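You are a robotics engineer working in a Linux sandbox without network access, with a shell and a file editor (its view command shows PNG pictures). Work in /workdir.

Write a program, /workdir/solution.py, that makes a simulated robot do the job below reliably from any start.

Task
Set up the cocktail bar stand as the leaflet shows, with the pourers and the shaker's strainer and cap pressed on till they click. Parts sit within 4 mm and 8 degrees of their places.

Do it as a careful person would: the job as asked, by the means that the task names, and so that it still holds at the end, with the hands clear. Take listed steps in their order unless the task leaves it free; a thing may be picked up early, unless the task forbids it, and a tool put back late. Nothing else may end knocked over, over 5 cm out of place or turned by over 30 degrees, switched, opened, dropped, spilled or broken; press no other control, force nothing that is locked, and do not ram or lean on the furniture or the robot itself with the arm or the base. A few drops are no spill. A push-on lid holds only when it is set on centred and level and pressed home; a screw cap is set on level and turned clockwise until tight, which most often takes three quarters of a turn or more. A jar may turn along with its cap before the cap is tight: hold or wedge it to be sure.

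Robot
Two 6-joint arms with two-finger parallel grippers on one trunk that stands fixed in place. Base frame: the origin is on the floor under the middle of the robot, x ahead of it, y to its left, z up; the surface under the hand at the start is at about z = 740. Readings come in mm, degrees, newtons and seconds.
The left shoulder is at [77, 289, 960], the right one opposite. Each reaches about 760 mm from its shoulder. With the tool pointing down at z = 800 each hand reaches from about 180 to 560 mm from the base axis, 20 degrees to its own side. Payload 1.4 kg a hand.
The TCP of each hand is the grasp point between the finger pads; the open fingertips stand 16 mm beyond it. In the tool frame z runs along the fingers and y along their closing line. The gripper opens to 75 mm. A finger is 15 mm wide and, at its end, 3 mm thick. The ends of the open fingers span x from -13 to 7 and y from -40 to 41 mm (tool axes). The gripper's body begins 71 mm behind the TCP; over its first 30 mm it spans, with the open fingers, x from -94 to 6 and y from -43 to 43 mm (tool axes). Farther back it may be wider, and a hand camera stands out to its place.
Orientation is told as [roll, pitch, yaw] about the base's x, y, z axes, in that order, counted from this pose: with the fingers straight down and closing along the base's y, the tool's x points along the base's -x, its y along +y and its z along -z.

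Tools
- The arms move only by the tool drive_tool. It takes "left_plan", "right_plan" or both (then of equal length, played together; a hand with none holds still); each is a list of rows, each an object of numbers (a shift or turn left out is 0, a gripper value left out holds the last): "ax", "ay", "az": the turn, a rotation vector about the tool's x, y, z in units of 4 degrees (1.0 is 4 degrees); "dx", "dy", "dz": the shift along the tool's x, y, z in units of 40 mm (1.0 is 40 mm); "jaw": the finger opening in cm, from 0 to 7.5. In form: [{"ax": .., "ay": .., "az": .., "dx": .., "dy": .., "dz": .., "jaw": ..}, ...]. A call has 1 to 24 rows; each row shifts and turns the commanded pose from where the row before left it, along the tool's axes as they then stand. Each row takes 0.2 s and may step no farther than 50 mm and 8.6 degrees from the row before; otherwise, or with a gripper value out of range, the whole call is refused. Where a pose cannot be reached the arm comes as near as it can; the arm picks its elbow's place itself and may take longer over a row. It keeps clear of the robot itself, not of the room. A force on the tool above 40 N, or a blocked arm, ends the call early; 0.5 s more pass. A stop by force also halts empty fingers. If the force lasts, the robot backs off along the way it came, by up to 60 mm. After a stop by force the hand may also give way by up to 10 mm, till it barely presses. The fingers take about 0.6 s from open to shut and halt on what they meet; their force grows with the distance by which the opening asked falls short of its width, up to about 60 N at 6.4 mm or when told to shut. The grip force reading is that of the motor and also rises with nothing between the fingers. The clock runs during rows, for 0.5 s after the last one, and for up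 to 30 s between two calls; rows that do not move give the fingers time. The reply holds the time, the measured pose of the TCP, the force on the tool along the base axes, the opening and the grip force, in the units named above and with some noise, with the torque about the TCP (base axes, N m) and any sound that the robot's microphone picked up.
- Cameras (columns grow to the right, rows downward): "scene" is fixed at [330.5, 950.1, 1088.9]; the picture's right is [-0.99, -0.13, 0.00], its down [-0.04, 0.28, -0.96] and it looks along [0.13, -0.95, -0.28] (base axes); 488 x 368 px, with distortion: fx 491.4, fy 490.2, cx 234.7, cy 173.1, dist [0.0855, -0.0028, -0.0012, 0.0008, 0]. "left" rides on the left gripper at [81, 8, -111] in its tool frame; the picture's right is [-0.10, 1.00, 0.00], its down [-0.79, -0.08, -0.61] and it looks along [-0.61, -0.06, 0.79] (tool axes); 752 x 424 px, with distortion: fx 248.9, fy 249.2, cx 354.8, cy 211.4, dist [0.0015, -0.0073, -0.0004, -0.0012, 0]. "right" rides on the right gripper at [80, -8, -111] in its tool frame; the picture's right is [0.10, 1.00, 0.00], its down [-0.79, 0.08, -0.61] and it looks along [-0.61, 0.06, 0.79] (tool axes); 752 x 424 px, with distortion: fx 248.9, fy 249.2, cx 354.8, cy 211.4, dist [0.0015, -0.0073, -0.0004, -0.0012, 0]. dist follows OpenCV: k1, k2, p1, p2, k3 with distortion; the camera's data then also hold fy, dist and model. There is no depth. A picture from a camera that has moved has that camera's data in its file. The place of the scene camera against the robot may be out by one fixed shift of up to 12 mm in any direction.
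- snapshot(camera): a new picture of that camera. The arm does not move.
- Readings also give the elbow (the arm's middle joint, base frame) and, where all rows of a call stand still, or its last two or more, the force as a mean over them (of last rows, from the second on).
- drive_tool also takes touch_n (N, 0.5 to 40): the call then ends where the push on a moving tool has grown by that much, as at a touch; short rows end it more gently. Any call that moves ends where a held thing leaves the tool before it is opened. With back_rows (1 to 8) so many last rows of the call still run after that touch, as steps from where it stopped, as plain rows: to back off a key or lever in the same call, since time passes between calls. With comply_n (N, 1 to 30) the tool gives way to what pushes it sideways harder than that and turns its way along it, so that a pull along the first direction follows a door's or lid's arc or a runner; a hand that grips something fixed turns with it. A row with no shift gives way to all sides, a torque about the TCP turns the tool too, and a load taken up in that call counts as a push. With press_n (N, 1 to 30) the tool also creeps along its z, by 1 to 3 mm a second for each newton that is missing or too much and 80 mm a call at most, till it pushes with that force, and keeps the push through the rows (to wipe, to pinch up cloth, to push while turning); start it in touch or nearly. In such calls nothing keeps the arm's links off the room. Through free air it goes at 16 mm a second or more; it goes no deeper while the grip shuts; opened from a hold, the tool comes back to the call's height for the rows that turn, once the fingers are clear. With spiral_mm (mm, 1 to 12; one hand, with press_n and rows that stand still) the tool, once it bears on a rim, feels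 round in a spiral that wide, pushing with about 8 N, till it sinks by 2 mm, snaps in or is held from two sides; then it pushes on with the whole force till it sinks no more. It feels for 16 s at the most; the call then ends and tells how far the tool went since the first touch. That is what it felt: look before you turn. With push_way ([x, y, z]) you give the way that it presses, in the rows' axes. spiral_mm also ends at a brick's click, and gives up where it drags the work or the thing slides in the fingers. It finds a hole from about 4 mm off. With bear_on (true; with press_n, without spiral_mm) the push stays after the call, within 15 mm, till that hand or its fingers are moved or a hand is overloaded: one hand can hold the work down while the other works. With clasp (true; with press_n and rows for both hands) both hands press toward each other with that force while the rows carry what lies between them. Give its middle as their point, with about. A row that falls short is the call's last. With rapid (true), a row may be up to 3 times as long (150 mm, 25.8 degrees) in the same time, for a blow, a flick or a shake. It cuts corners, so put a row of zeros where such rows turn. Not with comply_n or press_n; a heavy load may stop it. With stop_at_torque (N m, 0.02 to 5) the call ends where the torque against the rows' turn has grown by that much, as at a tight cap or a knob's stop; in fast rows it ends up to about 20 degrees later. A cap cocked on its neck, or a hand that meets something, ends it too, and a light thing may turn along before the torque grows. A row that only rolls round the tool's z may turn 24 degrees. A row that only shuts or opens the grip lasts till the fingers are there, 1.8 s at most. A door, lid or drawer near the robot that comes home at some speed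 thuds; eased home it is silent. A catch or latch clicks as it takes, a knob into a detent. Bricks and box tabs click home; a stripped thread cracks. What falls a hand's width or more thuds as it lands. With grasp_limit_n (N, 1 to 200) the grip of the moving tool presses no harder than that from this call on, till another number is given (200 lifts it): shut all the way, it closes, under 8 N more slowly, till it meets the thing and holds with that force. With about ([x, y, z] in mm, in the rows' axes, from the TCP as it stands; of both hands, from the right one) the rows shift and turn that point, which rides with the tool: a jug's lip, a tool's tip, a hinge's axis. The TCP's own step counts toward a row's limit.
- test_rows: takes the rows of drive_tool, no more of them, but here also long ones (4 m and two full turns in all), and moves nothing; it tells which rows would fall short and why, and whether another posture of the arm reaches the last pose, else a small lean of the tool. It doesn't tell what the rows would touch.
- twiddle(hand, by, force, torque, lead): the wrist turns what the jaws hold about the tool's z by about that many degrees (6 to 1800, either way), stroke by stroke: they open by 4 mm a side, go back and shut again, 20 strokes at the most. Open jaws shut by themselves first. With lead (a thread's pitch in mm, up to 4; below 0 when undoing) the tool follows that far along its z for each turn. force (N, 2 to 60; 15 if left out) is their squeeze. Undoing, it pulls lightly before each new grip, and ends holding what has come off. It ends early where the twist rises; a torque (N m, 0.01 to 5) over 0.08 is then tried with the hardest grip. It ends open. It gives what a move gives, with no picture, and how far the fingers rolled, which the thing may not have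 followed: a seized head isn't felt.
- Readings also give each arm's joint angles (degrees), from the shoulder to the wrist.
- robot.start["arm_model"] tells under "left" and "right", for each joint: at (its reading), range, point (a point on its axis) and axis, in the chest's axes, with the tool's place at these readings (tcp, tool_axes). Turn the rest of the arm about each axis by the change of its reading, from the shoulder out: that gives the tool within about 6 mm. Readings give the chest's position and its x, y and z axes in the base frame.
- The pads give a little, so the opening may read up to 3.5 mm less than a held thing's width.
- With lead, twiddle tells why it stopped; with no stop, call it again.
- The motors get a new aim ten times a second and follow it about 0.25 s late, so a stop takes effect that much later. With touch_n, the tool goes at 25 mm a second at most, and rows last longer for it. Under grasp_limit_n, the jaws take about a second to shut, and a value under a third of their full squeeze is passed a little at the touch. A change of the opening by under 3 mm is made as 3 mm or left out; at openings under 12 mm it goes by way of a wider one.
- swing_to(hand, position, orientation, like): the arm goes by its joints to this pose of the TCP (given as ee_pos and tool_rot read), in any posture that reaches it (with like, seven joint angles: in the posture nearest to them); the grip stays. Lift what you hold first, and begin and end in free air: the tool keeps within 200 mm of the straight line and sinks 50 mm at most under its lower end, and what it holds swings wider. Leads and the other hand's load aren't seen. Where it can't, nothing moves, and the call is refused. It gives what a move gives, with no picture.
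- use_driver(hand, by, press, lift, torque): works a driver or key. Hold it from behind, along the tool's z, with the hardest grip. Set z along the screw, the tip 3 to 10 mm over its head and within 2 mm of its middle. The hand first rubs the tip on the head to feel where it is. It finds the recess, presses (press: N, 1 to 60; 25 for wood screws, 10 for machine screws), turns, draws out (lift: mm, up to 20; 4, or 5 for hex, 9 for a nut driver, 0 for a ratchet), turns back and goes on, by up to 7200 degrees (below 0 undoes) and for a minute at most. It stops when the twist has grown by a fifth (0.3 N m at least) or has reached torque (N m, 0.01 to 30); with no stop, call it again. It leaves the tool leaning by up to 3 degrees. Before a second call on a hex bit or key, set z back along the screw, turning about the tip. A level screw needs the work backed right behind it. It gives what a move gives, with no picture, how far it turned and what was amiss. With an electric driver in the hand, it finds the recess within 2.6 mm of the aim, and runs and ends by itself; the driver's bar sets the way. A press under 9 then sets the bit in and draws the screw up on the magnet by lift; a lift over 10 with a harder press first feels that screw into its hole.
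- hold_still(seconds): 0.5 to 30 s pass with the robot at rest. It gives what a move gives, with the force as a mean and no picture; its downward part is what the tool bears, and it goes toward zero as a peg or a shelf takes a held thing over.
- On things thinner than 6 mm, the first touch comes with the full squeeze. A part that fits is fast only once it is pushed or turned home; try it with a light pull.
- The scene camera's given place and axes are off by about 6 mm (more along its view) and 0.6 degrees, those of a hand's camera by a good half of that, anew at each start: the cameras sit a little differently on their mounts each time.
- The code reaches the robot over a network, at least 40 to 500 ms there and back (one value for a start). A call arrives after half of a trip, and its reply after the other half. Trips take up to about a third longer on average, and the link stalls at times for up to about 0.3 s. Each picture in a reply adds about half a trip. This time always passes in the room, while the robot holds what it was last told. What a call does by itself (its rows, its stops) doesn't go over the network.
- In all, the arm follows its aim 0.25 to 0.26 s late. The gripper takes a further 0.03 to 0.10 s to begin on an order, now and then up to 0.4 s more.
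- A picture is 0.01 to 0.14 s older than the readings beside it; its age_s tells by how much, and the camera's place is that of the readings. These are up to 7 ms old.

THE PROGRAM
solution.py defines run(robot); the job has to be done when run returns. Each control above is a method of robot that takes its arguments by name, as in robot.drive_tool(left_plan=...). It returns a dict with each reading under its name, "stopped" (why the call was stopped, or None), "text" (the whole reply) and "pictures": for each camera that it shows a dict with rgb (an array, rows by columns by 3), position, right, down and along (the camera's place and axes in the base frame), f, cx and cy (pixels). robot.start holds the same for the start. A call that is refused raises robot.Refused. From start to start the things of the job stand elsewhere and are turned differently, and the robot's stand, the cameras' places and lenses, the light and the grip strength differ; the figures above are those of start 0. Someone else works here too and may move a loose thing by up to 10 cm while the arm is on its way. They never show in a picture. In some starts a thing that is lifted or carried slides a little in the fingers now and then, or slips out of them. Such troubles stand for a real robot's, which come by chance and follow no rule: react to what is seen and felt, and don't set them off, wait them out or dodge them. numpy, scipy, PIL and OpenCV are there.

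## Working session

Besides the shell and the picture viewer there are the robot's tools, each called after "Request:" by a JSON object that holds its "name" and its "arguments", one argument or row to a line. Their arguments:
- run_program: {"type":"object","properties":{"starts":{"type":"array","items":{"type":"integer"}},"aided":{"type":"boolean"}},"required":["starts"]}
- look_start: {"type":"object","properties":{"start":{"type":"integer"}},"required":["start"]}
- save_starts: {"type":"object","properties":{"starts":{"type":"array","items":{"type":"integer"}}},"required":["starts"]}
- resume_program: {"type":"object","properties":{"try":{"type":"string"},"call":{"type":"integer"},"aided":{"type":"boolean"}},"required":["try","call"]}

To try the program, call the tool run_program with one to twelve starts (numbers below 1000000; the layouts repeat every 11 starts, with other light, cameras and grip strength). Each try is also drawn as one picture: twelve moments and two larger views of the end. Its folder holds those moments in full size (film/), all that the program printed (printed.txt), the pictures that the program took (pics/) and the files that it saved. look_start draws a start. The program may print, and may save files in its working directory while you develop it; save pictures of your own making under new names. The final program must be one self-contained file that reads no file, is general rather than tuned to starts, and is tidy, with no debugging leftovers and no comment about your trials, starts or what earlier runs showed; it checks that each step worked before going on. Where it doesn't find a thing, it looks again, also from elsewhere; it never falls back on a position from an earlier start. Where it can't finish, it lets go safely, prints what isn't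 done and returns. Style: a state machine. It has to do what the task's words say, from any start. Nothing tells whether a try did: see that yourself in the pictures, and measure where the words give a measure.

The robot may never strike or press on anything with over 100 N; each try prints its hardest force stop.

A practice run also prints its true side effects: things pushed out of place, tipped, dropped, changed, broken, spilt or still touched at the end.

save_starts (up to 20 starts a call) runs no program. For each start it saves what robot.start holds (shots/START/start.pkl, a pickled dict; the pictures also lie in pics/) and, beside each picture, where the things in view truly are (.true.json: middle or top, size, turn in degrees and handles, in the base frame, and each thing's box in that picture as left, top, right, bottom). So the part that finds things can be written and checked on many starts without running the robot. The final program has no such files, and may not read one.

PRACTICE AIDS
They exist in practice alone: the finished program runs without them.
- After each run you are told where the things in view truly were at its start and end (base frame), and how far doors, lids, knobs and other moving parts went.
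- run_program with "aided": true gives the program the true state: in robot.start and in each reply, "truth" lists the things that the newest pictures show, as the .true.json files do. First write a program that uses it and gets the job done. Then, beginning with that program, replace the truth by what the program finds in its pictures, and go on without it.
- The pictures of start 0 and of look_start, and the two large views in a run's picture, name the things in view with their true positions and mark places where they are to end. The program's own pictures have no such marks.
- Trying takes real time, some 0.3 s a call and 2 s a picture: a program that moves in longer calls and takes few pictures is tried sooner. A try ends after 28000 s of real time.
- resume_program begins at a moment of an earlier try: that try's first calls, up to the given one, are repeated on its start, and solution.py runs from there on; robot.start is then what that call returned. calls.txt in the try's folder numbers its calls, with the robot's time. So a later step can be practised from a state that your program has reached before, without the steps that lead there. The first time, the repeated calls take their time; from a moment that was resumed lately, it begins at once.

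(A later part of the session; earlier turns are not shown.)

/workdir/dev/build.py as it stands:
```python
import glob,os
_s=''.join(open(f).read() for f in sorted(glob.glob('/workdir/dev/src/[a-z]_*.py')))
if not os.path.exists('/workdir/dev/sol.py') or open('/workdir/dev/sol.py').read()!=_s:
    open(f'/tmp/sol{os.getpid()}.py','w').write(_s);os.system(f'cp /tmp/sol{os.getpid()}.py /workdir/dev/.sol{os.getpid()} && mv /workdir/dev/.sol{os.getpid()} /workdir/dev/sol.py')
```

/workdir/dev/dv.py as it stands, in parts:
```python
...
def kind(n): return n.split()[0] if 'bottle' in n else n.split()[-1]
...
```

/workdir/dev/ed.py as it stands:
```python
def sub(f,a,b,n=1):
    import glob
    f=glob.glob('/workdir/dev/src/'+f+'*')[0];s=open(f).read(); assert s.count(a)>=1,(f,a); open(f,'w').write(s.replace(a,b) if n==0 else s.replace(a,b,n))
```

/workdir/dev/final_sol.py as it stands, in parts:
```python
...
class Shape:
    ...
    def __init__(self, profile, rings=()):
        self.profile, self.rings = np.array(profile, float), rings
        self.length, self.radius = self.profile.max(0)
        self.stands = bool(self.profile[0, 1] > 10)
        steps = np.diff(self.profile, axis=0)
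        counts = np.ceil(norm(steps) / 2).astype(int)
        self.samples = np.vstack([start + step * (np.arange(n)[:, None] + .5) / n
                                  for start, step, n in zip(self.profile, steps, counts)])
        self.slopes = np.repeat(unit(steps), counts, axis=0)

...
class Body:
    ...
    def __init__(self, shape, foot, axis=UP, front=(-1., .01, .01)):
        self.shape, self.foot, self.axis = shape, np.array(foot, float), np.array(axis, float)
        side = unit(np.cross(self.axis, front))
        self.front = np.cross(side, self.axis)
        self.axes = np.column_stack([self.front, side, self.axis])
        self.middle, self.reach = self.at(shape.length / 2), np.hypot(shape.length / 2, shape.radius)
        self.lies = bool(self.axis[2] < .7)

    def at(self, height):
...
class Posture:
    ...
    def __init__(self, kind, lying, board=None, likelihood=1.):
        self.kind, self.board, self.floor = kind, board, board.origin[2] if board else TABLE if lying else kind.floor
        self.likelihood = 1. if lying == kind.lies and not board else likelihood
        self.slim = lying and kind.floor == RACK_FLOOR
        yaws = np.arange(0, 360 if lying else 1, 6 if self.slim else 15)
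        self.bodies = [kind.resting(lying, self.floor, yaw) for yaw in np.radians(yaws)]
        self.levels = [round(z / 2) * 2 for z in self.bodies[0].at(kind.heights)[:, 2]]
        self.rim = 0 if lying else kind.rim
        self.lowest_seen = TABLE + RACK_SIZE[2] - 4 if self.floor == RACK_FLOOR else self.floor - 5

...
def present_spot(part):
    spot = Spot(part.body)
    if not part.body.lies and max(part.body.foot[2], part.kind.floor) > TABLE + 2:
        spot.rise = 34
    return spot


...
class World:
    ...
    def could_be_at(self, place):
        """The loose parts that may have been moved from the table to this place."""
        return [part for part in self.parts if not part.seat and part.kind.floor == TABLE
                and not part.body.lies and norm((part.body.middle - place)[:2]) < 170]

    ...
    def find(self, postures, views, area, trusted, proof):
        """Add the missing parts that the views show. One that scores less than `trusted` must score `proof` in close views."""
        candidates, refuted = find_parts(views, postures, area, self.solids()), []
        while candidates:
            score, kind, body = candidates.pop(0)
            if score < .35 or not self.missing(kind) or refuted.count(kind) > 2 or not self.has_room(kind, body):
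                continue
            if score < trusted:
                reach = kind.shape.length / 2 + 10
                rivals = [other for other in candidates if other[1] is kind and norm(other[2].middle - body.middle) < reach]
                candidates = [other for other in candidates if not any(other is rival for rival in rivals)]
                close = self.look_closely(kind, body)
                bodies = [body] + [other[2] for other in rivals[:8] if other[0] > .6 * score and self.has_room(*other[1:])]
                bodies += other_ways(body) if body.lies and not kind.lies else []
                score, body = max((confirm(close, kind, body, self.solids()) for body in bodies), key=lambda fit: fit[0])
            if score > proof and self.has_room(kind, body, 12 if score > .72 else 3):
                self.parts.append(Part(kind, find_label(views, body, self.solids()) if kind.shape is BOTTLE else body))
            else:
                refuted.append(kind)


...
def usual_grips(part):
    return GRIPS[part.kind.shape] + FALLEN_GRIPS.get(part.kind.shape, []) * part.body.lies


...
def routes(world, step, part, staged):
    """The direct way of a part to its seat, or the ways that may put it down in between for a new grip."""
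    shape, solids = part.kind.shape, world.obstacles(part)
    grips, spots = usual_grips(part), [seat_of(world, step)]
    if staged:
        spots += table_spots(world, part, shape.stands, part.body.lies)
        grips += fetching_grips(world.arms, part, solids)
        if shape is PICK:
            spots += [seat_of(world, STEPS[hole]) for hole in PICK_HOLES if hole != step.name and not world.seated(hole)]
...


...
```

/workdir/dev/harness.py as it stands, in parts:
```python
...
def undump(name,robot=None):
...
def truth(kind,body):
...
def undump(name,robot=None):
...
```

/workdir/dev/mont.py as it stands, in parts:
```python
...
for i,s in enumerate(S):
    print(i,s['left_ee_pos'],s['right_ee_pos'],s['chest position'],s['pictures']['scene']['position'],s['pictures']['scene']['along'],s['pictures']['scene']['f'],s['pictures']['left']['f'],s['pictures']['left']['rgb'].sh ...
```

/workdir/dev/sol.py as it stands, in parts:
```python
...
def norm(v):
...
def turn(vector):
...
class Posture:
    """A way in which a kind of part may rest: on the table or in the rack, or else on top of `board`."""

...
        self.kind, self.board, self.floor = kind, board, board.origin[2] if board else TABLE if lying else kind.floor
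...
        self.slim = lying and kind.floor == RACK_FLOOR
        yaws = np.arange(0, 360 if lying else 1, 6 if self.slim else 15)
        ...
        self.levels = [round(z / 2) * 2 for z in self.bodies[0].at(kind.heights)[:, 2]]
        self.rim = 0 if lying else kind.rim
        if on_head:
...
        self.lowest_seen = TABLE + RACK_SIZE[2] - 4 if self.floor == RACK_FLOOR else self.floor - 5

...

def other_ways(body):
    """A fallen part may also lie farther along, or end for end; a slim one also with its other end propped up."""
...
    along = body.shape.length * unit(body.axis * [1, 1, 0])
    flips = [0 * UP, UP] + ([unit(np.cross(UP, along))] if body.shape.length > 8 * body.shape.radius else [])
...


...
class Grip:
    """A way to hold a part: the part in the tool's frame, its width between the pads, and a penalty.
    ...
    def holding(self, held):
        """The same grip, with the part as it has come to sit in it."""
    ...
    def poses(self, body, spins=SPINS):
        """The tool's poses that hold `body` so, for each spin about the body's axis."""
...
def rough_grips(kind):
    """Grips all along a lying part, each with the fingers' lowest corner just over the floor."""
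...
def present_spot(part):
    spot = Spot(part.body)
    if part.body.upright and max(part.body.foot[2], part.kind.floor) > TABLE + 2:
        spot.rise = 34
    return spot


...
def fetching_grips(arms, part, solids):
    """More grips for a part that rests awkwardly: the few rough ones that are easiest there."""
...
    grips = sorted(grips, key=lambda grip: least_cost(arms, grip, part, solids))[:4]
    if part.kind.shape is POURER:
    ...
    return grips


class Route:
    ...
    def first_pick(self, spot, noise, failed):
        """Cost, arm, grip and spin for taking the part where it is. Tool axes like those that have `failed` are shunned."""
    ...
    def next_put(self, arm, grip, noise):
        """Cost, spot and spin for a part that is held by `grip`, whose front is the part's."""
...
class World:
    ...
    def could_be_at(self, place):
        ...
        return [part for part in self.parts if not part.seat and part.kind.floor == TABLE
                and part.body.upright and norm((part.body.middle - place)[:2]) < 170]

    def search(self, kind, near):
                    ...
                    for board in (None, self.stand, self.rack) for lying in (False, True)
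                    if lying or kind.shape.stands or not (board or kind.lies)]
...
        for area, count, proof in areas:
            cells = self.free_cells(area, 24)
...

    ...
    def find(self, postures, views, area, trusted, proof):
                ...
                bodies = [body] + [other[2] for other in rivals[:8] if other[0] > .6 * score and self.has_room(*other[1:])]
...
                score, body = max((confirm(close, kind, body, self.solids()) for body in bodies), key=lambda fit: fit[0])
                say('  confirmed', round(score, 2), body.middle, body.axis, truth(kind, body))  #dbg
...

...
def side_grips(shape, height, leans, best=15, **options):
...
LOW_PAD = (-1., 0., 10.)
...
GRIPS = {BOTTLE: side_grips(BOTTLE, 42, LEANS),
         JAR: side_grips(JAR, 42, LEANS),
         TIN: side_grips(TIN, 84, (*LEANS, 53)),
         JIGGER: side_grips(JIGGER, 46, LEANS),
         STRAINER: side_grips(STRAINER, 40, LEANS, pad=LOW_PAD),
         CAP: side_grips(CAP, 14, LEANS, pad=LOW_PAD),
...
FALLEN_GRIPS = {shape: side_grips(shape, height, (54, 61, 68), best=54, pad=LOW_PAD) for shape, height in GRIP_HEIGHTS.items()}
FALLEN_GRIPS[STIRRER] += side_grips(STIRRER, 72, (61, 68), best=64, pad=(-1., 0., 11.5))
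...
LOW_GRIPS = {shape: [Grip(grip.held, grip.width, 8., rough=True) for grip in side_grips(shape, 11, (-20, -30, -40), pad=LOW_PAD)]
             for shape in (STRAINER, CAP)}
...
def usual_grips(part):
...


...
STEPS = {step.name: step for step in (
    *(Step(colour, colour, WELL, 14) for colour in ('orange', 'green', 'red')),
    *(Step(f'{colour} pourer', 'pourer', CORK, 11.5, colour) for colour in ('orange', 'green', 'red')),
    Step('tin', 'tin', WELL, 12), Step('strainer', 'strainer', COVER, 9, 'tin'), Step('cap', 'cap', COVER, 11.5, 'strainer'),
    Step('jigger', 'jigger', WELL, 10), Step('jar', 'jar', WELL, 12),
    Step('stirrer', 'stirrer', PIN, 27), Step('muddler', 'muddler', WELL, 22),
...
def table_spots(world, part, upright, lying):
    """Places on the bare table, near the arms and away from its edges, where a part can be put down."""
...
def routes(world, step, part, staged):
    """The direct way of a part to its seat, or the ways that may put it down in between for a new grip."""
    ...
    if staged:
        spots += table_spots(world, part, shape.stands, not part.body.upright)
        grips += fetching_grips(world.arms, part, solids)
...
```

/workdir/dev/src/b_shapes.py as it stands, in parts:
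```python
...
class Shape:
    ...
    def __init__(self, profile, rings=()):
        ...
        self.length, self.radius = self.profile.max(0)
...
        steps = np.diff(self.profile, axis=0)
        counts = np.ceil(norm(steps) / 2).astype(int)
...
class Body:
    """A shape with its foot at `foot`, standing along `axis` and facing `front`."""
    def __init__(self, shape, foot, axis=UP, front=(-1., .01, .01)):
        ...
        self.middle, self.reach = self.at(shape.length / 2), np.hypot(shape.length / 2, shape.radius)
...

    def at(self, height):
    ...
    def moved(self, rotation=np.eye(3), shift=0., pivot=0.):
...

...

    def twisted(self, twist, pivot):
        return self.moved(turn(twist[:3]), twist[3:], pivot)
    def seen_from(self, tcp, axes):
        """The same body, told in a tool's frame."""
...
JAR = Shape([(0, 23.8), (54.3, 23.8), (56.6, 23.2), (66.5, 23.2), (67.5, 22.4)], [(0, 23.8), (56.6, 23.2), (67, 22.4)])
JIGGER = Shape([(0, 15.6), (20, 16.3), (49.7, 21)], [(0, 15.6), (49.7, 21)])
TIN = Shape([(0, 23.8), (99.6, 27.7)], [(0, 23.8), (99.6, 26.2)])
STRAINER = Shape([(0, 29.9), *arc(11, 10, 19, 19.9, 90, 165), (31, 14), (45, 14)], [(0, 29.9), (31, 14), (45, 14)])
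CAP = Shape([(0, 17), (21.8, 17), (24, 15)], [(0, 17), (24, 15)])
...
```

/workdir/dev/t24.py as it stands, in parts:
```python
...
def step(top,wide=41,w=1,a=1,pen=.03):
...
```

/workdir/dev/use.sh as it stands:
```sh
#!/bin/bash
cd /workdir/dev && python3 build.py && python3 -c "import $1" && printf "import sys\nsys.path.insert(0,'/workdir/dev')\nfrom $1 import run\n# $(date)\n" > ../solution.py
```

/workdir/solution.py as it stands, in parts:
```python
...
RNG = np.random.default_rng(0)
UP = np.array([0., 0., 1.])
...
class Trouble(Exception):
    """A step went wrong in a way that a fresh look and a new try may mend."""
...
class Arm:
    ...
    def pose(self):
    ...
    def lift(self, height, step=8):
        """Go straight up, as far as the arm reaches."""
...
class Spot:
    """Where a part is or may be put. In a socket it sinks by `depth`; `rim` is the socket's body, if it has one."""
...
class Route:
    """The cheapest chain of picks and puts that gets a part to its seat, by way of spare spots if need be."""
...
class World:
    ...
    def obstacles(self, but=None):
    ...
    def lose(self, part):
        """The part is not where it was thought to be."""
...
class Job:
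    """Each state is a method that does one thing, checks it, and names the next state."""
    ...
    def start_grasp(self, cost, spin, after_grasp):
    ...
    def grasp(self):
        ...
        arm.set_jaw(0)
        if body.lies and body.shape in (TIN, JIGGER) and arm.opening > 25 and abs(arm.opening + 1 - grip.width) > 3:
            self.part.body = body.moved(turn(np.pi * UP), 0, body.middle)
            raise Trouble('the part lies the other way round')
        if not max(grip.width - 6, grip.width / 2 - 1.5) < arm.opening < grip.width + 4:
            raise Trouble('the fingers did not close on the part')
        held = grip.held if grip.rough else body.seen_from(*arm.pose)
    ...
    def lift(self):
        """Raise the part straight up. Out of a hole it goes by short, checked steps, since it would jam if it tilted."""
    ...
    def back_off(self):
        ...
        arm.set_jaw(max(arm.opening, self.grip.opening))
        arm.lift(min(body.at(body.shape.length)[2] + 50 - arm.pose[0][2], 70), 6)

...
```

```bash
cd /workdir/dev; diff -rq src src_bak11; cat > /tmp/e1.py <<'E'
from ed import sub
sub('b', """        self.stands = bool(self.profile[0, 1] > 10)
""", """        self.stands, self.stands_on_head = (self.profile[[0, -1], 1] > 10).tolist()
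""")
sub('b', """        self.lies = bool(self.axis[2] < .7)
""", """        self.upright, self.lies, self.on_head = bool(self.axis[2] > .7), bool(abs(self.axis[2]) <= .7), bool(self.axis[2] < -.7)
""")
sub('b', """    def twisted(self, twist, pivot):""", """    def upended(self):
        return self.moved(turn(np.pi * self.front), 0, self.middle)

    def twisted(self, twist, pivot):""")
sub('e', """    \"\"\"A way in which a kind of part may rest: on the table or in the rack, or else on top of `board`.\"\"\"

    def __init__(self, kind, lying, board=None, likelihood=1.):
""", """    \"\"\"A way in which a kind of part may rest: on the table or in the rack, or else on top of `board`.\"\"\"

    def __init__(self, kind, lying, board=None, likelihood=1., on_head=False):
""")
sub('e', """        self.likelihood = 1. if lying == kind.lies and not board else likelihood
""", """        self.likelihood = 1. if lying == kind.lies and not (board or on_head) else likelihood
""")
sub('e', """        self.rim = 0 if lying else kind.rim
""", """        self.rim = 0 if lying else kind.rim
        if on_head:
            self.bodies = [self.bodies[0].upended()]
            self.levels = [round(z / 2) * 2 for z in self.bodies[0].at((0,) if kind.rim else kind.heights)[:, 2]]
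            self.rim = kind.rim and kind.shape.profile[0, 1]
""")
sub('e', '''def other_ways(body):
    """A fallen part may also lie farther along, or end for end; a slim one also with its other end propped up."""
''', '''def other_ways(body):
    """A fallen part may also lie farther along, or end for end; a slim one also with its other end propped up."""
    if not body.lies:
        return [body.upended()] * body.shape.stands_on_head
''')
sub('h', """    if not part.body.lies and max(""", """    if part.body.upright and max(""")
sub('h', """    grips = rough_grips(part.kind) if part.body.lies else LOW_GRIPS.get(part.kind.shape, [])
""", """    grips = rough_grips(part.kind) if part.body.lies else LOW_GRIPS.get(part.kind.shape, []) * part.body.upright
""")
sub('i', """                and not part.body.lies and norm(""", """                and part.body.upright and norm(""")
sub('i', """                    if lying or kind.shape.stands or not (board or kind.lies)]
""", """                    if lying or kind.shape.stands or not (board or kind.lies)]
        if kind in self.strayed and kind.shape.stands_on_head:
            postures += [Posture(kind, False, board, .9, on_head=True) for board in (None, self.stand)]
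""")
sub('i', """                bodies += other_ways(body) if body.lies and not kind.lies else []
""", """                bodies += other_ways(body) if (body.lies or kind in self.strayed) and not kind.lies else []
""")
sub('k', """LOW_GRIPS = {""", """# For laying down a part that stands on its head.
HEAD_GRIPS = {shape: [Grip(grip.held, grip.width, grip.penalty, rough=True)
                      for grip in side_grips(shape, height, (-133, -126, -119, -112), best=-126, pad=LOW_PAD)]
              for shape, height in ((JAR, 20), (TIN, 30), (JIGGER, 10), (STRAINER, 6), (CAP, 8))}
LOW_GRIPS = {""")
sub('k', """    return GRIPS[part.kind.shape] + FALLEN_GRIPS.get(part.kind.shape, []) * part.body.lies
""", """    shape, body = part.kind.shape, part.body
    return GRIPS[shape] + FALLEN_GRIPS.get(shape, []) * (not body.upright) + HEAD_GRIPS.get(shape, []) * body.on_head
""")
sub('k', """table_spots(world, part, shape.stands, part.body.lies)""", """table_spots(world, part, shape.stands, not part.body.upright)""")
E
./py /tmp/e1.py && python3 build.py && cat > t40.py <<'E'
from harness import *
class R0: pass
n,(job,state)=undump('/workdir/runs/036_start3/cps/65.pkl',None)
w=job.world
for nm in ('jigger','cap','jar','tin','strainer'):
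    p=[p for p in w.parts if p.kind.name==nm][0]
    b0=p.body
    p.body=Body(b0.shape,b0.foot).upended()
    t=time.time();r=routes(w,STEPS[nm],p,True)
    cost,arm,grip,spin=r.first_pick(present_spot(p),0,[])
    print(nm,b0.foot,'cost',round(cost,1),arm.side,grip.held.axis,grip.width,'t',round(time.time()-t,1))
    c,spot,spin=r.next_put(arm,grip.holding(p.body.seen_from(*grip.poses(p.body,spin))),0)
    print('   put',round(c,1),spot.body.foot,spot.body.axis)
    p.body=spot.body
    r=routes(w,STEPS[nm],p,True);cost,arm,grip,spin=r.first_pick(present_spot(p),0,[])
    print('   then',round(cost,1),arm.side,grip.held.axis)
    p.body=b0
E
./py t40.py
```

```text
jigger [402.  288.2 740. ] cost 14.9 left [ 0.9 -0.   0.5] 32.46 t 7.3
   put 12.6 [313.8 386.9 755.6] [0.  1.  0.1]
   then 2.7 left [-0.8 -0.  -0.6]
cap [ 329.  -401.8  740. ] cost 13.8 right [ 0.8 -0.   0.6] 34.0 t 6.5
   put 11.7 [ 321.8 -344.2  757. ] [0.5 0.9 0. ]
   then 2.0 right [-0.9 -0.  -0.5]
jar [296.  -45.8 740. ] cost 12.9 left [ 0.8 -0.   0.6] 47.6 t 7.5
   put 12.1 [293.8 373.6 763.8] [0. 1. 0.]
   then 2.4 left [-0.8 -0.  -0.6]
tin [ 251.  -222.8  740. ] cost 13.5 left [ 0.8 -0.   0.6] 50.57590361445783 t 6.7
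   put 12.0 [293.8 336.7 763.8] [0. 1. 0.]
   then 2.4 left [-0.9 -0.  -0.5]
strainer [ 657.  -315.8  740. ] cost 41.5 right [ 0.9 -0.   0.5] 59.8 t 6.3
   put 39.1 [308.7  76.6 775.1] [-0.9  0.  -0.4]
   then 36.3 left [ 1.  -0.   0.3]
```

```bash
cd /workdir/dev; cat > /tmp/e2.py <<'E'
from ed import sub
sub('b', """        self.upright, self.lies, self.on_head = bool(self.axis[2] > .7), bool(abs(self.axis[2]) <= .7), bool(self.axis[2] < -.7)
""", """        self.upright, self.on_head = bool(self.axis[2] >= .7), bool(self.axis[2] < -.7 and shape.stands_on_head)
        self.lies = not (self.upright or self.on_head)
""")
sub('b', """    def upended(self):
        return self.moved(turn(np.pi * self.front), 0, self.middle)
""", """    def end_for_end(self):
        return self.moved(turn(np.pi * (UP if self.lies else self.front)), 0, self.middle)
""")
sub('e', "upended()", "end_for_end()", 0)
sub('l', """        if body.lies and body.shape in (TIN, JIGGER) and arm.opening > 25 and abs(arm.opening + 1 - grip.width) > 3:
            self.part.body = body.moved(turn(np.pi * UP), 0, body.middle)
            raise Trouble('the part lies the other way round')
        if not max(grip.width - 6, grip.width / 2 - 1.5) < arm.opening < grip.width + 4:
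""", """        closed_well = max(grip.width - 6, grip.width / 2 - 1.5) < arm.opening < grip.width + 4
        odd_width = abs(arm.opening + 1 - grip.width) > 3 if body.lies else self.part.kind in self.world.strayed and not closed_well
        if odd_width and body.shape in (TIN, JIGGER) and arm.opening > 25 and not self.part.seat:
            self.part.body = body.end_for_end()
            raise Trouble('the part is the other way round')
        if not closed_well:
""")
sub('l', "arm.lift(min(body.at(body.shape.length)[2] + 50 - arm.pose[0][2], 70), 6)", "arm.lift(min(body.at([0, body.shape.length])[:, 2].max() + 50 - arm.pose[0][2], 70), 6)")
E
./py /tmp/e2.py; cat > x16.py <<'E'
"""partial job; the robot first stands a part on its head, then forgets it"""
from harness import *
import harness,x7
def run(robot):
    plan0=Job.plan
    names={t['name'] for t in robot.start['truth']}
    sig=int(abs(robot.start['right_ee_pos'][0]*10+robot.start['left_ee_pos'][1]*10))
    T=[t for t in robot.start['truth'] if 'jigger' in t['name']]
    key=tuple(np.round(T[0]['centre'][:2]).astype(int)) if T else None
    print('KEY',key)
    cases={(612,431):['jigger','jar'],(487,373):['cap','jigger'],(465,442):['tin','cap'],(330,135):['strainer','cap'],(614,237):['cap','jar']}
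    todo=next((v for k,v in cases.items() if key and norm(np.subtract(k,key))<5),['cap','jigger'])
    only=tuple(todo)+(('tin','strainer') if 'cap' in todo else ())
    print('CASE',todo);todo=list(todo)
    def plan(job):
        w=job.world;nm=job.step.name
        ps=[p for p in w.parts if p.kind.name==nm]
        if nm not in todo or not ps: return plan0(job)
        p=ps[0];sh=p.kind.shape
        if p.body.on_head or job.setbacks[nm]>3:
            print('SETUP DONE',nm,p.body.middle,p.body.axis,truth(p.kind,p.body));todo.remove(nm);job.setbacks[nm]=0
            w.lose(p);w.lost[-1]=(p.kind,p.body.middle+RNG.uniform(-60,60,3)*[1,1,0]);return job.choose
        ups=table_spots(w,p,True,False);goal=Spot(min(ups,key=lambda s:norm(s.body.foot-p.body.foot)).body.end_for_end())
        job.route=Route(w.arms,GRIPS[sh]+FALLEN_GRIPS[sh]+HEAD_GRIPS[sh],[goal]+table_spots(w,p,False,True),w.obstacles(p))
        cost,job.arm,job.grip,spin=job.route.first_pick(present_spot(p),0,job.tried);job.part=p;print('SETUP',nm,cost,job.grip.held.axis)
        return job.start_grasp(cost,spin,job.lift)
    Job.plan=plan
    x7.run(robot,only=only,cap=1000)
E
./use.sh x16; cat ../solution.py; grep -n "upended" src/*.py
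```

```text
import sys
sys.path.insert(0,'/workdir/dev')
from x16 import run
# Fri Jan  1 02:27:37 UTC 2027
```

Request:
{"name": "run_program", "arguments": {
  "starts": [307,306,308,309,310],
  "aided": true
}}

```text
start 307: the program ran to its end; ended at 1135 s after 598 calls; force stops 0; side effects: none; picture: runs/056_start307/film.png
truly, at the start (base frame, mm): orange bitters bottle middle [367.0, 387.0, 787.0], turned -39.0 degrees; green bitters bottle middle [438.0, 485.0, 787.0], turned -44.0 degrees; red bitters bottle middle [378.0, 200.0, 787.0], turned 178.0 degrees; olive pick middle [562.0, -281.0, 789.0], turned -94.0 degrees; olive pick middle [559.0, -325.0, 789.0], turned -94.0 degrees; olive pick middle [626.0, -133.0, 789.0], turned -94.0 degrees; olive pick middle [620.0, -178.0, 789.0], turned -94.0 degrees; steel stirrer middle [620.0, -240.0, 819.0], turned -94.0 degrees; wooden muddler middle [613.0, -307.0, 815.0], turned -94.0 degrees; olive jar middle [533.0, 385.0, 774.0], turned -87.0 degrees; steel jigger middle [612.0, 431.0, 765.0], turned -168.0 degrees; shaker tin middle [409.0, -2.0, 790.0], turned 15.0 degrees; brass pourer middle [408.0, 54.0, 750.0], turned -3.0 degrees; brass pourer middle [651.0, -17.0, 750.0], turned 2.0 degrees; brass pourer middle [702.0, -257.0, 750.0], turned 174.0 degrees; shaker strainer middle [381.0, -124.0, 762.0], turned -33.0 degrees
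truly, at the end (base frame, mm): orange bitters bottle middle [367.0, 387.0, 787.0], turned -39.0 degrees; green bitters bottle middle [438.0, 486.0, 787.0], turned -43.0 degrees; red bitters bottle middle [378.0, 200.0, 787.0], turned 178.0 degrees; olive pick middle [562.0, -281.0, 789.0], turned -94.0 degrees; olive pick middle [559.0, -325.0, 789.0], turned -94.0 degrees; olive pick middle [626.0, -133.0, 789.0], turned -94.0 degrees; olive pick middle [620.0, -178.0, 789.0], turned -94.0 degrees; steel stirrer middle [620.0, -240.0, 819.0], turned -94.0 degrees; wooden muddler middle [613.0, -307.0, 815.0], turned -94.0 degrees; olive jar middle [513.0, 77.0, 792.0], turned -160.0 degrees; steel jigger middle [508.0, -26.0, 785.0], turned -54.0 degrees; shaker tin middle [409.0, -2.0, 790.0], turned 15.0 degrees; brass pourer middle [408.0, 54.0, 750.0], turned -3.0 degrees; brass pourer middle [651.0, -17.0, 750.0], turned 2.0 degrees; brass pourer middle [702.0, -257.0, 750.0], turned 174.0 degrees; shaker strainer middle [381.0, -124.0, 762.0], turned -33.0 degrees
rrer': 9, 'muddler': 9, 'pick 1': 9, 'pick 2': 9, 'pick 3': 9, 'pick 4': 9} calls 598 clock 1135.0
........................................................................................................................................................................................................................................................................................................................................................................................................................................................................................................................................................................................................................................................................................................................................................................................................................................................................................................................................................................................................................................................................................................................................................................................................................................................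........................................................................................................................................................................................................................................................................................................................................................................................................................................................................................................................................................................................................................................................................................................................................................................................................................................................................................................................................................................................................................................................................................................................................................................................................................................

start 306: the program ran to its end; ended at 999 s after 513 calls; force stops 0; side effects: none; picture: runs/056_start306/film.png
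truly, at the start (base frame, mm): orange bitters bottle middle [453.0, 463.0, 787.0], turned 104.0 degrees; green bitters bottle middle [372.0, 318.0, 787.0], turned -135.0 degrees; red bitters bottle middle [335.0, 91.0, 787.0], turned -91.0 degrees; olive pick middle [587.0, -285.0, 789.0], turned -89.0 degrees; olive pick middle [588.0, -329.0, 789.0], turned -89.0 degrees; olive pick middle [639.0, -132.0, 789.0], turned -89.0 degrees; olive pick middle [637.0, -177.0, 789.0], turned -89.0 degrees; steel stirrer middle [642.0, -239.0, 819.0], turned -89.0 degrees; wooden muddler middle [641.0, -306.0, 815.0], turned -89.0 degrees; olive jar middle [327.0, 443.0, 774.0], turned 16.0 degrees; steel jigger middle [487.0, 373.0, 765.0], turned -8.0 degrees; shaker tin middle [458.0, -116.0, 790.0], turned -97.0 degrees; brass pourer middle [394.0, -21.0, 750.0], turned 161.0 degrees; brass pourer middle [368.0, -77.0, 750.0], turned 84.0 degrees; brass pourer middle [608.0, -51.0, 750.0], turned 121.0 degrees; shaker strainer middle [285.0, -243.0, 762.0], turned 9.0 degrees
truly, at the end (base frame, mm): orange bitters bottle middle [453.0, 463.0, 787.0], turned 104.0 degrees; green bitters bottle middle [372.0, 318.0, 787.0], turned -135.0 degrees; red bitters bottle middle [335.0, 91.0, 787.0], turned -91.0 degrees; olive pick middle [587.0, -285.0, 789.0], turned -89.0 degrees; olive pick middle [588.0, -329.0, 789.0], turned -89.0 degrees; olive pick middle [639.0, -132.0, 789.0], turned -89.0 degrees; olive pick middle [637.0, -177.0, 789.0], turned -89.0 degrees; steel stirrer middle [642.0, -239.0, 819.0], turned -89.0 degrees; wooden muddler middle [641.0, -306.0, 815.0], turned -89.0 degrees; olive jar middle [327.0, 443.0, 774.0], turned 16.0 degrees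; steel jigger middle [459.0, -26.0, 785.0], turned -8.0 degrees; shaker tin middle [534.0, -20.0, 808.0], turned -108.0 degrees; brass pourer middle [394.0, -21.0, 750.0], turned 161.0 degrees; brass pourer middle [368.0, -77.0, 750.0], turned 84.0 degrees; brass pourer middle [608.0, -51.0, 750.0], turned 121.0 degrees; shaker strainer middle [534.0, -20.0, 871.0], turned 59.0 degrees
irrer': 9, 'muddler': 9, 'pick 1': 9, 'pick 2': 9, 'pick 3': 9, 'pick 4': 9} calls 513 clock 999.0
.......................................................................................................................................................................................................................................................................................................................................................................................................................................................................................................................................................................................................................................................................................................................................................................................................................................................................................................................................................................................................................................................................................................................................................................................................................................................................................................................................................................................................................................................................................................................................................................................................................................................................................................................................................................................................................................................................................................................................................................................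.........................................................................................................................................................................................................................................................................................................................................................................................................................................................................................................

start 308: the program ran to its end; ended at 1093 s after 492 calls; force stops 0; side effects: none; picture: runs/056_start308/film.png
truly, at the start (base frame, mm): orange bitters bottle middle [461.0, 346.0, 787.0], turned -37.0 degrees; green bitters bottle middle [265.0, 479.0, 787.0], turned -162.0 degrees; red bitters bottle middle [371.0, 356.0, 787.0], turned 24.0 degrees; olive pick middle [472.0, -324.0, 789.0], turned -73.0 degrees; olive pick middle [485.0, -366.0, 789.0], turned -73.0 degrees; olive pick middle [481.0, -163.0, 789.0], turned -73.0 degrees; olive pick middle [491.0, -207.0, 789.0], turned -73.0 degrees; steel stirrer middle [512.0, -265.0, 819.0], turned -73.0 degrees; wooden muddler middle [530.0, -330.0, 815.0], turned -73.0 degrees; olive jar middle [594.0, 233.0, 774.0], turned 100.0 degrees; steel jigger middle [465.0, 442.0, 765.0], turned 160.0 degrees; shaker tin middle [331.0, -191.0, 790.0], turned -64.0 degrees; brass pourer middle [598.0, -91.0, 750.0], turned 14.0 degrees; brass pourer middle [606.0, -220.0, 750.0], turned 13.0 degrees; brass pourer middle [326.0, -425.0, 750.0], turned 27.0 degrees; shaker strainer middle [209.0, -222.0, 762.0], turned -150.0 degrees
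truly, at the end (base frame, mm): orange bitters bottle middle [461.0, 346.0, 787.0], turned -37.0 degrees; green bitters bottle middle [265.0, 479.0, 787.0], turned -162.0 degrees; red bitters bottle middle [371.0, 356.0, 787.0], turned 24.0 degrees; olive pick middle [472.0, -324.0, 789.0], turned -73.0 degrees; olive pick middle [485.0, -366.0, 789.0], turned -73.0 degrees; olive pick middle [481.0, -163.0, 789.0], turned -73.0 degrees; olive pick middle [491.0, -207.0, 789.0], turned -73.0 degrees; steel stirrer middle [512.0, -265.0, 819.0], turned -73.0 degrees; wooden muddler middle [530.0, -330.0, 815.0], turned -73.0 degrees; olive jar middle [594.0, 233.0, 774.0], turned 100.0 degrees; steel jigger middle [465.0, 442.0, 765.0], turned 160.0 degrees; shaker tin middle [484.0, -70.0, 808.0], turned -54.0 degrees; brass pourer middle [598.0, -91.0, 750.0], turned 14.0 degrees; brass pourer middle [606.0, -220.0, 750.0], turned 13.0 degrees; brass pourer middle [326.0, -425.0, 750.0], turned 27.0 degrees; shaker strainer middle [484.0, -70.0, 871.0], turned 110.0 degrees
rrer': 9, 'muddler': 9, 'pick 1': 9, 'pick 2': 9, 'pick 3': 9, 'pick 4': 9} calls 492 clock 1093.2
.....................................................................................................................................................................................................................................................................................................................................................................................................................................................................................................................................................................................................................................................................................................................................................................................................................................................................................................................................................................................................................................................................................................................................................................................................................................................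...........................................................................................................................................................................................................................................................................................................................................................................................................................................................................................................................................................................................................................................................................................................................................................................................................................................................................................................................................................................................................................................................................................................................................................................................................................................

start 309: the program ran to its end; ended at 947 s after 444 calls; force stops 0; side effects: none; picture: runs/056_start309/film.png
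truly, at the start (base frame, mm): orange bitters bottle middle [596.0, 350.0, 787.0], turned -60.0 degrees; green bitters bottle middle [374.0, 217.0, 787.0], turned 161.0 degrees; red bitters bottle middle [352.0, 320.0, 787.0], turned 128.0 degrees; olive pick middle [455.0, -387.0, 789.0], turned -94.0 degrees; olive pick middle [451.0, -431.0, 789.0], turned -94.0 degrees; olive pick middle [521.0, -240.0, 789.0], turned -95.0 degrees; olive pick middle [515.0, -285.0, 789.0], turned -94.0 degrees; steel stirrer middle [514.0, -347.0, 819.0], turned -94.0 degrees; wooden muddler middle [506.0, -414.0, 815.0], turned -94.0 degrees; olive jar middle [516.0, 254.0, 774.0], turned 45.0 degrees; steel jigger middle [330.0, 135.0, 765.0], turned 160.0 degrees; shaker tin middle [267.0, -246.0, 790.0], turned -172.0 degrees; brass pourer middle [578.0, -320.0, 750.0], turned 100.0 degrees; brass pourer middle [335.0, -60.0, 750.0], turned -72.0 degrees; brass pourer middle [400.0, -304.0, 750.0], turned -77.0 degrees; shaker strainer middle [233.0, -419.0, 762.0], turned 171.0 degrees
truly, at the end (base frame, mm): orange bitters bottle middle [596.0, 350.0, 787.0], turned -60.0 degrees; green bitters bottle middle [374.0, 217.0, 787.0], turned 161.0 degrees; red bitters bottle middle [352.0, 320.0, 787.0], turned 128.0 degrees; olive pick middle [455.0, -387.0, 789.0], turned -94.0 degrees; olive pick middle [451.0, -431.0, 789.0], turned -94.0 degrees; olive pick middle [521.0, -240.0, 789.0], turned -95.0 degrees; olive pick middle [515.0, -285.0, 789.0], turned -94.0 degrees; steel stirrer middle [514.0, -347.0, 819.0], turned -94.0 degrees; wooden muddler middle [506.0, -414.0, 815.0], turned -94.0 degrees; olive jar middle [516.0, 254.0, 774.0], turned 45.0 degrees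; steel jigger middle [330.0, 135.0, 765.0], turned 160.0 degrees; shaker tin middle [484.0, -120.0, 808.0], turned -153.0 degrees; brass pourer middle [578.0, -320.0, 750.0], turned 100.0 degrees; brass pourer middle [335.0, -60.0, 750.0], turned -72.0 degrees; brass pourer middle [400.0, -304.0, 750.0], turned -77.0 degrees; shaker strainer middle [484.0, -120.0, 871.0], turned -129.0 degrees
irrer': 9, 'muddler': 9, 'pick 1': 9, 'pick 2': 9, 'pick 3': 9, 'pick 4': 9} calls 444 clock 946.6
...............................................................................................................................................................................................................................................................................................................................................................................................................................................................................................................................................................................................................................................................................................................................................................................................................................................................................................................................................................................................................................................................................................................................................................................................................................................................................................................................................................................................................................................................................................................................................................................................................................................................................................................................................................................................................................................................................................................................................................................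.................................................................................................................................................................................................................................................................................................................................................................................................................................................................................................................

start 310: the program ran to its end; ended at 1107 s after 595 calls; force stops 0; side effects: none; picture: runs/056_start310/film.png
truly, at the start (base frame, mm): orange bitters bottle middle [666.0, 161.0, 787.0], turned -50.0 degrees; green bitters bottle middle [360.0, 241.0, 787.0], turned 96.0 degrees; red bitters bottle middle [492.0, 320.0, 787.0], turned -82.0 degrees; olive pick middle [518.0, -436.0, 789.0], turned -93.0 degrees; olive pick middle [515.0, -480.0, 789.0], turned -93.0 degrees; olive pick middle [580.0, -287.0, 789.0], turned -93.0 degrees; olive pick middle [575.0, -332.0, 789.0], turned -93.0 degrees; steel stirrer middle [575.0, -394.0, 819.0], turned -93.0 degrees; wooden muddler middle [570.0, -461.0, 815.0], turned -93.0 degrees; olive jar middle [287.0, 53.0, 774.0], turned 136.0 degrees; steel jigger middle [614.0, 237.0, 765.0], turned 87.0 degrees; shaker tin middle [717.0, -386.0, 790.0], turned 153.0 degrees; brass pourer middle [344.0, -106.0, 750.0], turned 7.0 degrees; brass pourer middle [608.0, -44.0, 750.0], turned -24.0 degrees; brass pourer middle [460.0, -450.0, 750.0], turned -95.0 degrees; shaker strainer middle [288.0, -212.0, 762.0], turned 37.0 degrees
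truly, at the end (base frame, mm): orange bitters bottle middle [666.0, 161.0, 787.0], turned -50.0 degrees; green bitters bottle middle [360.0, 241.0, 787.0], turned 96.0 degrees; red bitters bottle middle [492.0, 320.0, 787.0], turned -82.0 degrees; olive pick middle [518.0, -436.0, 789.0], turned -93.0 degrees; olive pick middle [515.0, -480.0, 789.0], turned -93.0 degrees; olive pick middle [580.0, -287.0, 789.0], turned -93.0 degrees; olive pick middle [575.0, -332.0, 789.0], turned -93.0 degrees; steel stirrer middle [575.0, -394.0, 819.0], turned -93.0 degrees; wooden muddler middle [570.0, -461.0, 815.0], turned -93.0 degrees; olive jar middle [463.0, -74.0, 792.0], turned 131.0 degrees; steel jigger middle [614.0, 237.0, 765.0], turned 87.0 degrees; shaker tin middle [535.0, -170.0, 808.0], turned 172.0 degrees; brass pourer middle [344.0, -106.0, 750.0], turned 7.0 degrees; brass pourer middle [351.0, -479.0, 750.0], turned -151.0 degrees; brass pourer middle [460.0, -450.0, 750.0], turned -95.0 degrees; shaker strainer middle [535.0, -170.0, 871.0], turned -22.0 degrees
rrer': 9, 'muddler': 9, 'pick 1': 9, 'pick 2': 9, 'pick 3': 9, 'pick 4': 9} calls 595 clock 1106.5
..................................................................................................................................................................................................................................................................................................................................................................................................................................................................................................................................................................................................................................................................................................................................................................................................................................................................................................................................................................................................................................................................................................................................................................................................................................................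..............................................................................................................................................................................................................................................................................................................................................................................................................................................................................................................................................................................................................................................................................................................................................................................................................................................................................................................................................................................................................................................................................................................................................................................................................................................
```

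```bash
cd /workdir; for s in 307 306 308 309 310; do echo "== $s"; grep "CASE\|SETUP\|TROUBLE\|CRASH\|candidate\|confirmed\| cost .*axis\|closed\|make sure\|Not done\|click\|snap" runs/056_start$s/printed.txt | awk '/SETUP|CASE/{f=1} f' | sed -n '/SETUP/,$p' | cut -c1-135 | grep -v "^  closed" | head -34; done
```

```text
== 307
SETUP jigger 29.63959988742306 [-0.8 -0.  -0.6]
SETUP jigger 19.252049135731802 [-0.9 -0.  -0.4]
SETUP jigger 2.8884636577189395 [ 0.9 -0.   0.5]
SETUP DONE jigger [342.8 543.  763.3] [-0.  0. -1.] T[2, -5, 3] z[740.0, 792.0] tilt178 yaw-163.0
  candidate jigger [337.2 537.8 764.9] [0. 0. 1.] 0.5 T[8, 0, 1] z[740.0, 792.0] tilt178 yaw-163.0
  confirmed 0.73 [342.6 541.8 764. ] [ 0. -0. -1.] T[2, -4, 2] z[740.0, 792.0] tilt178 yaw-163.0
jigger cost 25.8 left axis [ 0.9 -0.   0.5] at [342.6 541.8 764. ]
jigger cost 20.4 right axis [-1.  -0.   0.3] at [327.6 102.5 757.9]
  make sure 0.93 [  6.4 -10.7  -1.9] T[0, 1, 2] z[728.0, 788.0] tilt84 yaw-67.0
jigger cost 3.8 right axis [-0.9 -0.  -0.4] at [ 365.9 -284.8  756.4]
SETUP jar 22.741431483712343 [-0.8 -0.  -0.6]
SETUP jar 6.3999532052529435 [ 0.9 -0.   0.5]
SETUP DONE jar [341.3 538.  772.5] [-0.  0. -1.] T[6, -1, 2] z[740.0, 808.0] tilt180 yaw-165.0
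  candidate jar [340.8 539.2 773.8] [-0. -0. -1.] 0.52 T[6, -2, 0] z[740.0, 808.0] tilt180 yaw-165.0
  confirmed 0.46 [344.2 540.3 772.7] [-0.  0. -1.] T[3, -3, 1] z[740.0, 808.0] tilt180 yaw-165.0
  candidate jar [341.8 538.2 773.8] [-0. -0. -1.] 0.62 T[5, -1, 0] z[740.0, 808.0] tilt180 yaw-165.0
  confirmed 0.44 [344.  538.7 773. ] [-0.  0. -1.] T[3, -2, 1] z[740.0, 808.0] tilt180 yaw-165.0
  candidate jar [341.1 537.7 773.8] [-0. -0. -1.] 0.58 T[6, -1, 0] z[740.0, 808.0] tilt180 yaw-165.0
  confirmed 0.3 [344.8 540.  773. ] [ 0.  0. -1.] T[2, -3, 1] z[740.0, 808.0] tilt180 yaw-165.0
TROUBLE jar: the part was not found
  candidate jar [341.1 537.7 773.8] [-0. -0. -1.] 0.44 T[6, -1, 0] z[740.0, 808.0] tilt180 yaw-165.0
  confirmed 0.33 [345.7 538.9 772.9] [ 0.  0. -1.] T[1, -2, 1] z[740.0, 808.0] tilt180 yaw-165.0
jar cost 20.3 left axis [ 0.9 -0.   0.5] at [345.7 538.9 772.9]
jar cost 4.4 right axis [-0.9 -0.  -0.4] at [ 355.2 -258.7  763.5]
Not done: orange, green, red, orange pourer, green pourer, red pourer, tin, strainer, cap, stirrer, muddler, pick 1, pick 2, pick 3, pi
== 306
SETUP cap 13.593948924324256 [-0.8 -0.  -0.6]
  make sure 0.7 [ 5.1  2.8 -1.3] 
SETUP cap 3.373875136047342 [ 0.8 -0.   0.6]
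SETUP DONE cap [ 293.3 -177.9  750.8] [-0. -0. -1.] 
  candidate cap [ 293.9 -177.3  752. ] [0. 0. 1.] 1.73 
  confirmed 0.99 [ 294.1 -179.1  751.5] [ 0. -0. -1.] 
cap cost 18.0 right axis [ 0.8 -0.   0.6] at [ 294.1 -179.1  751.5]
cap cost 6.8 right axis [-0.9 -0.  -0.5] at [ 293.2 -188.3  757.1]
  regrip cost 5.5 right axis [-0.6 -0.  -0.8]
   ! call 338 drive_tool {'heard': 'snap'}
SETUP jigger 16.386611894405753 [-0.9 -0.  -0.5]
SETUP jigger 4.7121638515153945 [ 0.9 -0.   0.5]
SETUP DONE jigger [293.7 540.3 764. ] [ 0.  0. -1.] T[3, 0, 1] z[740.0, 790.0] tilt180 yaw23.0
  candidate jigger [287.3 543.4 764.9] [0. 0. 1.] 0.4 T[10, -3, 0] z[740.0, 790.0] tilt180 yaw23.0
  confirmed 0.68 [292.6 543.8 762.2] [ 0.  0. -1.] T[4, -4, 3] z[740.0, 790.0] tilt180 yaw23.0
  candidate jigger [286.3 544.4 764.9] [0. 0. 1.] 0.44 T[11, -4, 0] z[740.0, 790.0] tilt180 yaw23.0
  confirmed 0.61 [293.4 544.3 762.8] [ 0.  0. -1.] T[4, -4, 2] z[740.0, 790.0] tilt180 yaw23.0
jigger cost 15.6 left axis [ 0.9 -0.   0.5] at [293.4 544.3 762.8]
jigger cost 3.2 left axis [-0.9 -0.  -0.5] at [271.9 533.3 758.1]
Not done: orange, green, red, orange pourer, green pourer, red pourer, jar, stirrer, muddler, pick 1, pick 2, pick 3, pick 4
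== 308
SETUP tin 14.842813412393035 [-0.9 -0.  -0.5]
  make sure 1.03 [14.3 -1.8 -2.4] T[1, 1, 3] z[726.0, 806.0] tilt87 yaw-176.0
SETUP tin 5.241506775939979 [ 0.9 -0.   0.5]
SETUP DONE tin [243.6 130.5 788.9] [-0. -0. -1.] T[1, 1, 1] z[740.0, 840.0] tilt180 yaw-68.0
  candidate tin [247.4 132.6 789.8] [0. 0. 1.] 0.99 T[-2, -2, 0] z[740.0, 840.0] tilt180 yaw-68.0
  confirmed 0.95 [243.2 130.  784.9] [ 0.  0. -1.] T[2, 1, 5] z[740.0, 840.0] tilt180 yaw-68.0
tin cost 16.2 left axis [ 0.8 -0.   0.6] at [243.2 130.  784.9]
tin cost 3.1 left axis [-0.9 -0.  -0.5] at [242.4 172.8 765. ]
strainer cost 6.5 right axis [ 0.2 -0.  -1. ] at [ 205.4 -221.2  762.5]
  regrip cost 2.9 right axis [-0.4 -0.  -0.9]
   ! call 308 drive_tool {'heard': 'snap'}
SETUP cap 14.420604759103702 [-0.8 -0.  -0.6]
SETUP cap 4.194420555558567 [ 0.8 -0.   0.6]
SETUP DONE cap [ 259.9 -135.5  751. ] [ 0.  0. -1.] 
  candidate cap [ 260.  -131.7  752. ] [0. 0. 1.] 1.52 
  confirmed 1.12 [ 259.1 -132.9  752.7] [ 0. -0. -1.] 
cap cost 17.3 left axis [ 0.8 -0.   0.6] at [ 259.1 -132.9  752.7]
  make sure 0.84 [1.6 0.7 0.4] 
cap cost 6.4 left axis [-0.9 -0.  -0.5] at [267.4 139.1 757.4]
  regrip cost 4.1 right axis [-0.5 -0.  -0.8]
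   ! call 476 drive_tool {'heard': 'snap'}
Not done: orange, green, red, orange pourer, green pourer, red pourer, jigger, jar, stirrer, muddler, pick 1, pick 2, pick 3, pick 4
== 309
SETUP strainer inf [ 0.3 -0.  -0.9]
TROUBLE strainer: no arm can take the part
  make sure 0.97 [-2.1 -1.8  0.7] T[16, 1, 1] z[740.0, 785.0] tilt0 yaw171.0
SETUP strainer inf [ 0.3 -0.  -0.9]
TROUBLE strainer: no arm can take the part
  make sure 0.84 [-0.6  1.7 -0.8] T[17, 0, 1] z[740.0, 785.0] tilt0 yaw171.0
SETUP strainer inf [ 0.3 -0.  -0.9]
TROUBLE strainer: no arm can take the part
  make sure 1.04 [ 1.8 -0.5 -1.3] T[15, 0, 3] z[740.0, 785.0] tilt0 yaw171.0
SETUP strainer inf [ 0.3 -0.  -0.9]
TROUBLE strainer: no arm can take the part
  make sure 0.89 [-1.2 -0.5  0.3] T[16, 1, 2] z[740.0, 785.0] tilt0 yaw171.0
SETUP DONE strainer [ 216.6 -419.5  759.5] [-0. -0.  1.] T[16, 1, 2] z[740.0, 785.0] tilt0 yaw171.0
  candidate strainer [ 217.4 -419.5  762.5] [0. 0. 1.] 1.68 T[16, 0, 0] z[740.0, 785.0] tilt0 yaw171.0
  confirmed 0.85 [ 216.  -418.5  760.9] [0. 0. 1.] T[17, 0, 1] z[740.0, 785.0] tilt0 yaw171.0
strainer cost 4.1 right axis [-0.2 -0.  -1. ] at [ 216.  -418.5  760.9]
TROUBLE strainer: the part is not where it was
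  make sure 0 [0. 0. 0.] T[26, 97, 1] z[740.0, 785.0] tilt0 yaw172.0
TROUBLE strainer: the part is lost
  candidate strainer [ 229.  -321.5  762.5] [0. 0. 1.] 1.28 T[13, 0, 0] z[740.0, 785.0] tilt0 yaw172.0
  confirmed 0.91 [ 228.6 -323.8  760. ] [-0.  0.  1.] T[13, 2, 2] z[740.0, 785.0] tilt0 yaw172.0
strainer cost 4.6 right axis [-0.2 -0.  -1. ] at [ 228.6 -323.8  760. ]
  regrip cost 2.6 right axis [-0.3 -0.  -1. ]
   ! call 279 drive_tool {'heard': 'snap'}
SETUP cap 14.066284776004848 [-0.8 -0.  -0.6]
SETUP cap 3.074424478183762 [ 0.8 -0.   0.6]
SETUP DONE cap [ 309.  -442.1  751.6] [-0. -0. -1.] 
  candidate cap [ 311.3 -442.5  752. ] [0. 0. 1.] 1.69 
  confirmed 1.11 [ 311.2 -445.7  750.4] [ 0.  0. -1.] 
cap cost 18.0 right axis [ 0.8 -0.   0.6] at [ 311.2 -445.7  750.4]
cap cost 7.0 right axis [-0.9 -0.  -0.4] at [ 317.8 -455.9  757.3]
  regrip cost 3.6 right axis [-0.4 -0.  -0.9]
   ! call 427 drive_tool {'heard': 'snap'}
Not done: orange, green, red, orange pourer, green pourer, red pourer, jigger, jar, stirrer, muddler, pick 1, pick 2, pick 3, pick 4
== 310
SETUP cap 13.448927247986102 [-0.8 -0.  -0.6]
SETUP cap 3.3057791773598373 [ 0.8 -0.   0.6]
SETUP DONE cap [ 314.6 -231.9  750.8] [ 0.  0. -1.] 
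  candidate cap [ 316.4 -233.6  752. ] [0. 0. 1.] 1.65 
  confirmed 1.09 [ 317.6 -234.8  753.9] [ 0. -0. -1.] 
cap cost 17.8 right axis [ 0.8 -0.   0.6] at [ 317.6 -234.8  753.9]
cap cost 6.6 right axis [-0.8 -0.  -0.6] at [ 301.5 -224.   757. ]
  regrip cost 4.2 right axis [-0.5 -0.  -0.8]
   ! call 373 drive_tool {'heard': 'snap'}
SETUP jar 13.31145309711505 [-0.9 -0.  -0.5]
SETUP jar 3.391705885667289 [ 0.9 -0.   0.5]
SETUP DONE jar [ 377.4 -328.7  772.4] [-0. -0. -1.] T[3, 0, 2] z[740.0, 808.0] tilt180 yaw-107.0
  candidate jar [ 381.1 -323.1  773.8] [-0. -0. -1.] 0.36 T[-1, -6, 0] z[740.0, 808.0] tilt180 yaw-107.0
  confirmed 0.51 [ 381.5 -328.9  771.6] [ 0. -0. -1.] T[-2, 0, 2] z[740.0, 808.0] tilt180 yaw-107.0
  candidate jar [ 376.1 -326.1  773.8] [-0. -0. -1.] 0.4 T[4, -3, 0] z[740.0, 808.0] tilt180 yaw-107.0
  confirmed 0.46 [ 380.7 -328.7  771.5] [-0.  0. -1.] T[-1, 0, 2] z[740.0, 808.0] tilt180 yaw-107.0
  candidate jar [ 379.  -327.9  773.8] [-0. -0. -1.] 0.49 T[1, -1, 0] z[740.0, 808.0] tilt180 yaw-107.0
  confirmed 0.53 [ 380.4 -328.5  771.4] [-0. -0. -1.] T[0, 0, 3] z[740.0, 808.0] tilt180 yaw-107.0
jar cost 14.3 right axis [ 0.7 -0.   0.7] at [ 380.4 -328.5  771.4]
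jar cost 3.1 right axis [-0.9 -0.  -0.4] at [ 368.3 -303.   764.1]
Not done: orange, green, red, orange pourer, green pourer, red pourer, jigger, stirrer, muddler, pick 1, pick 2, pick 3, pick 4
```

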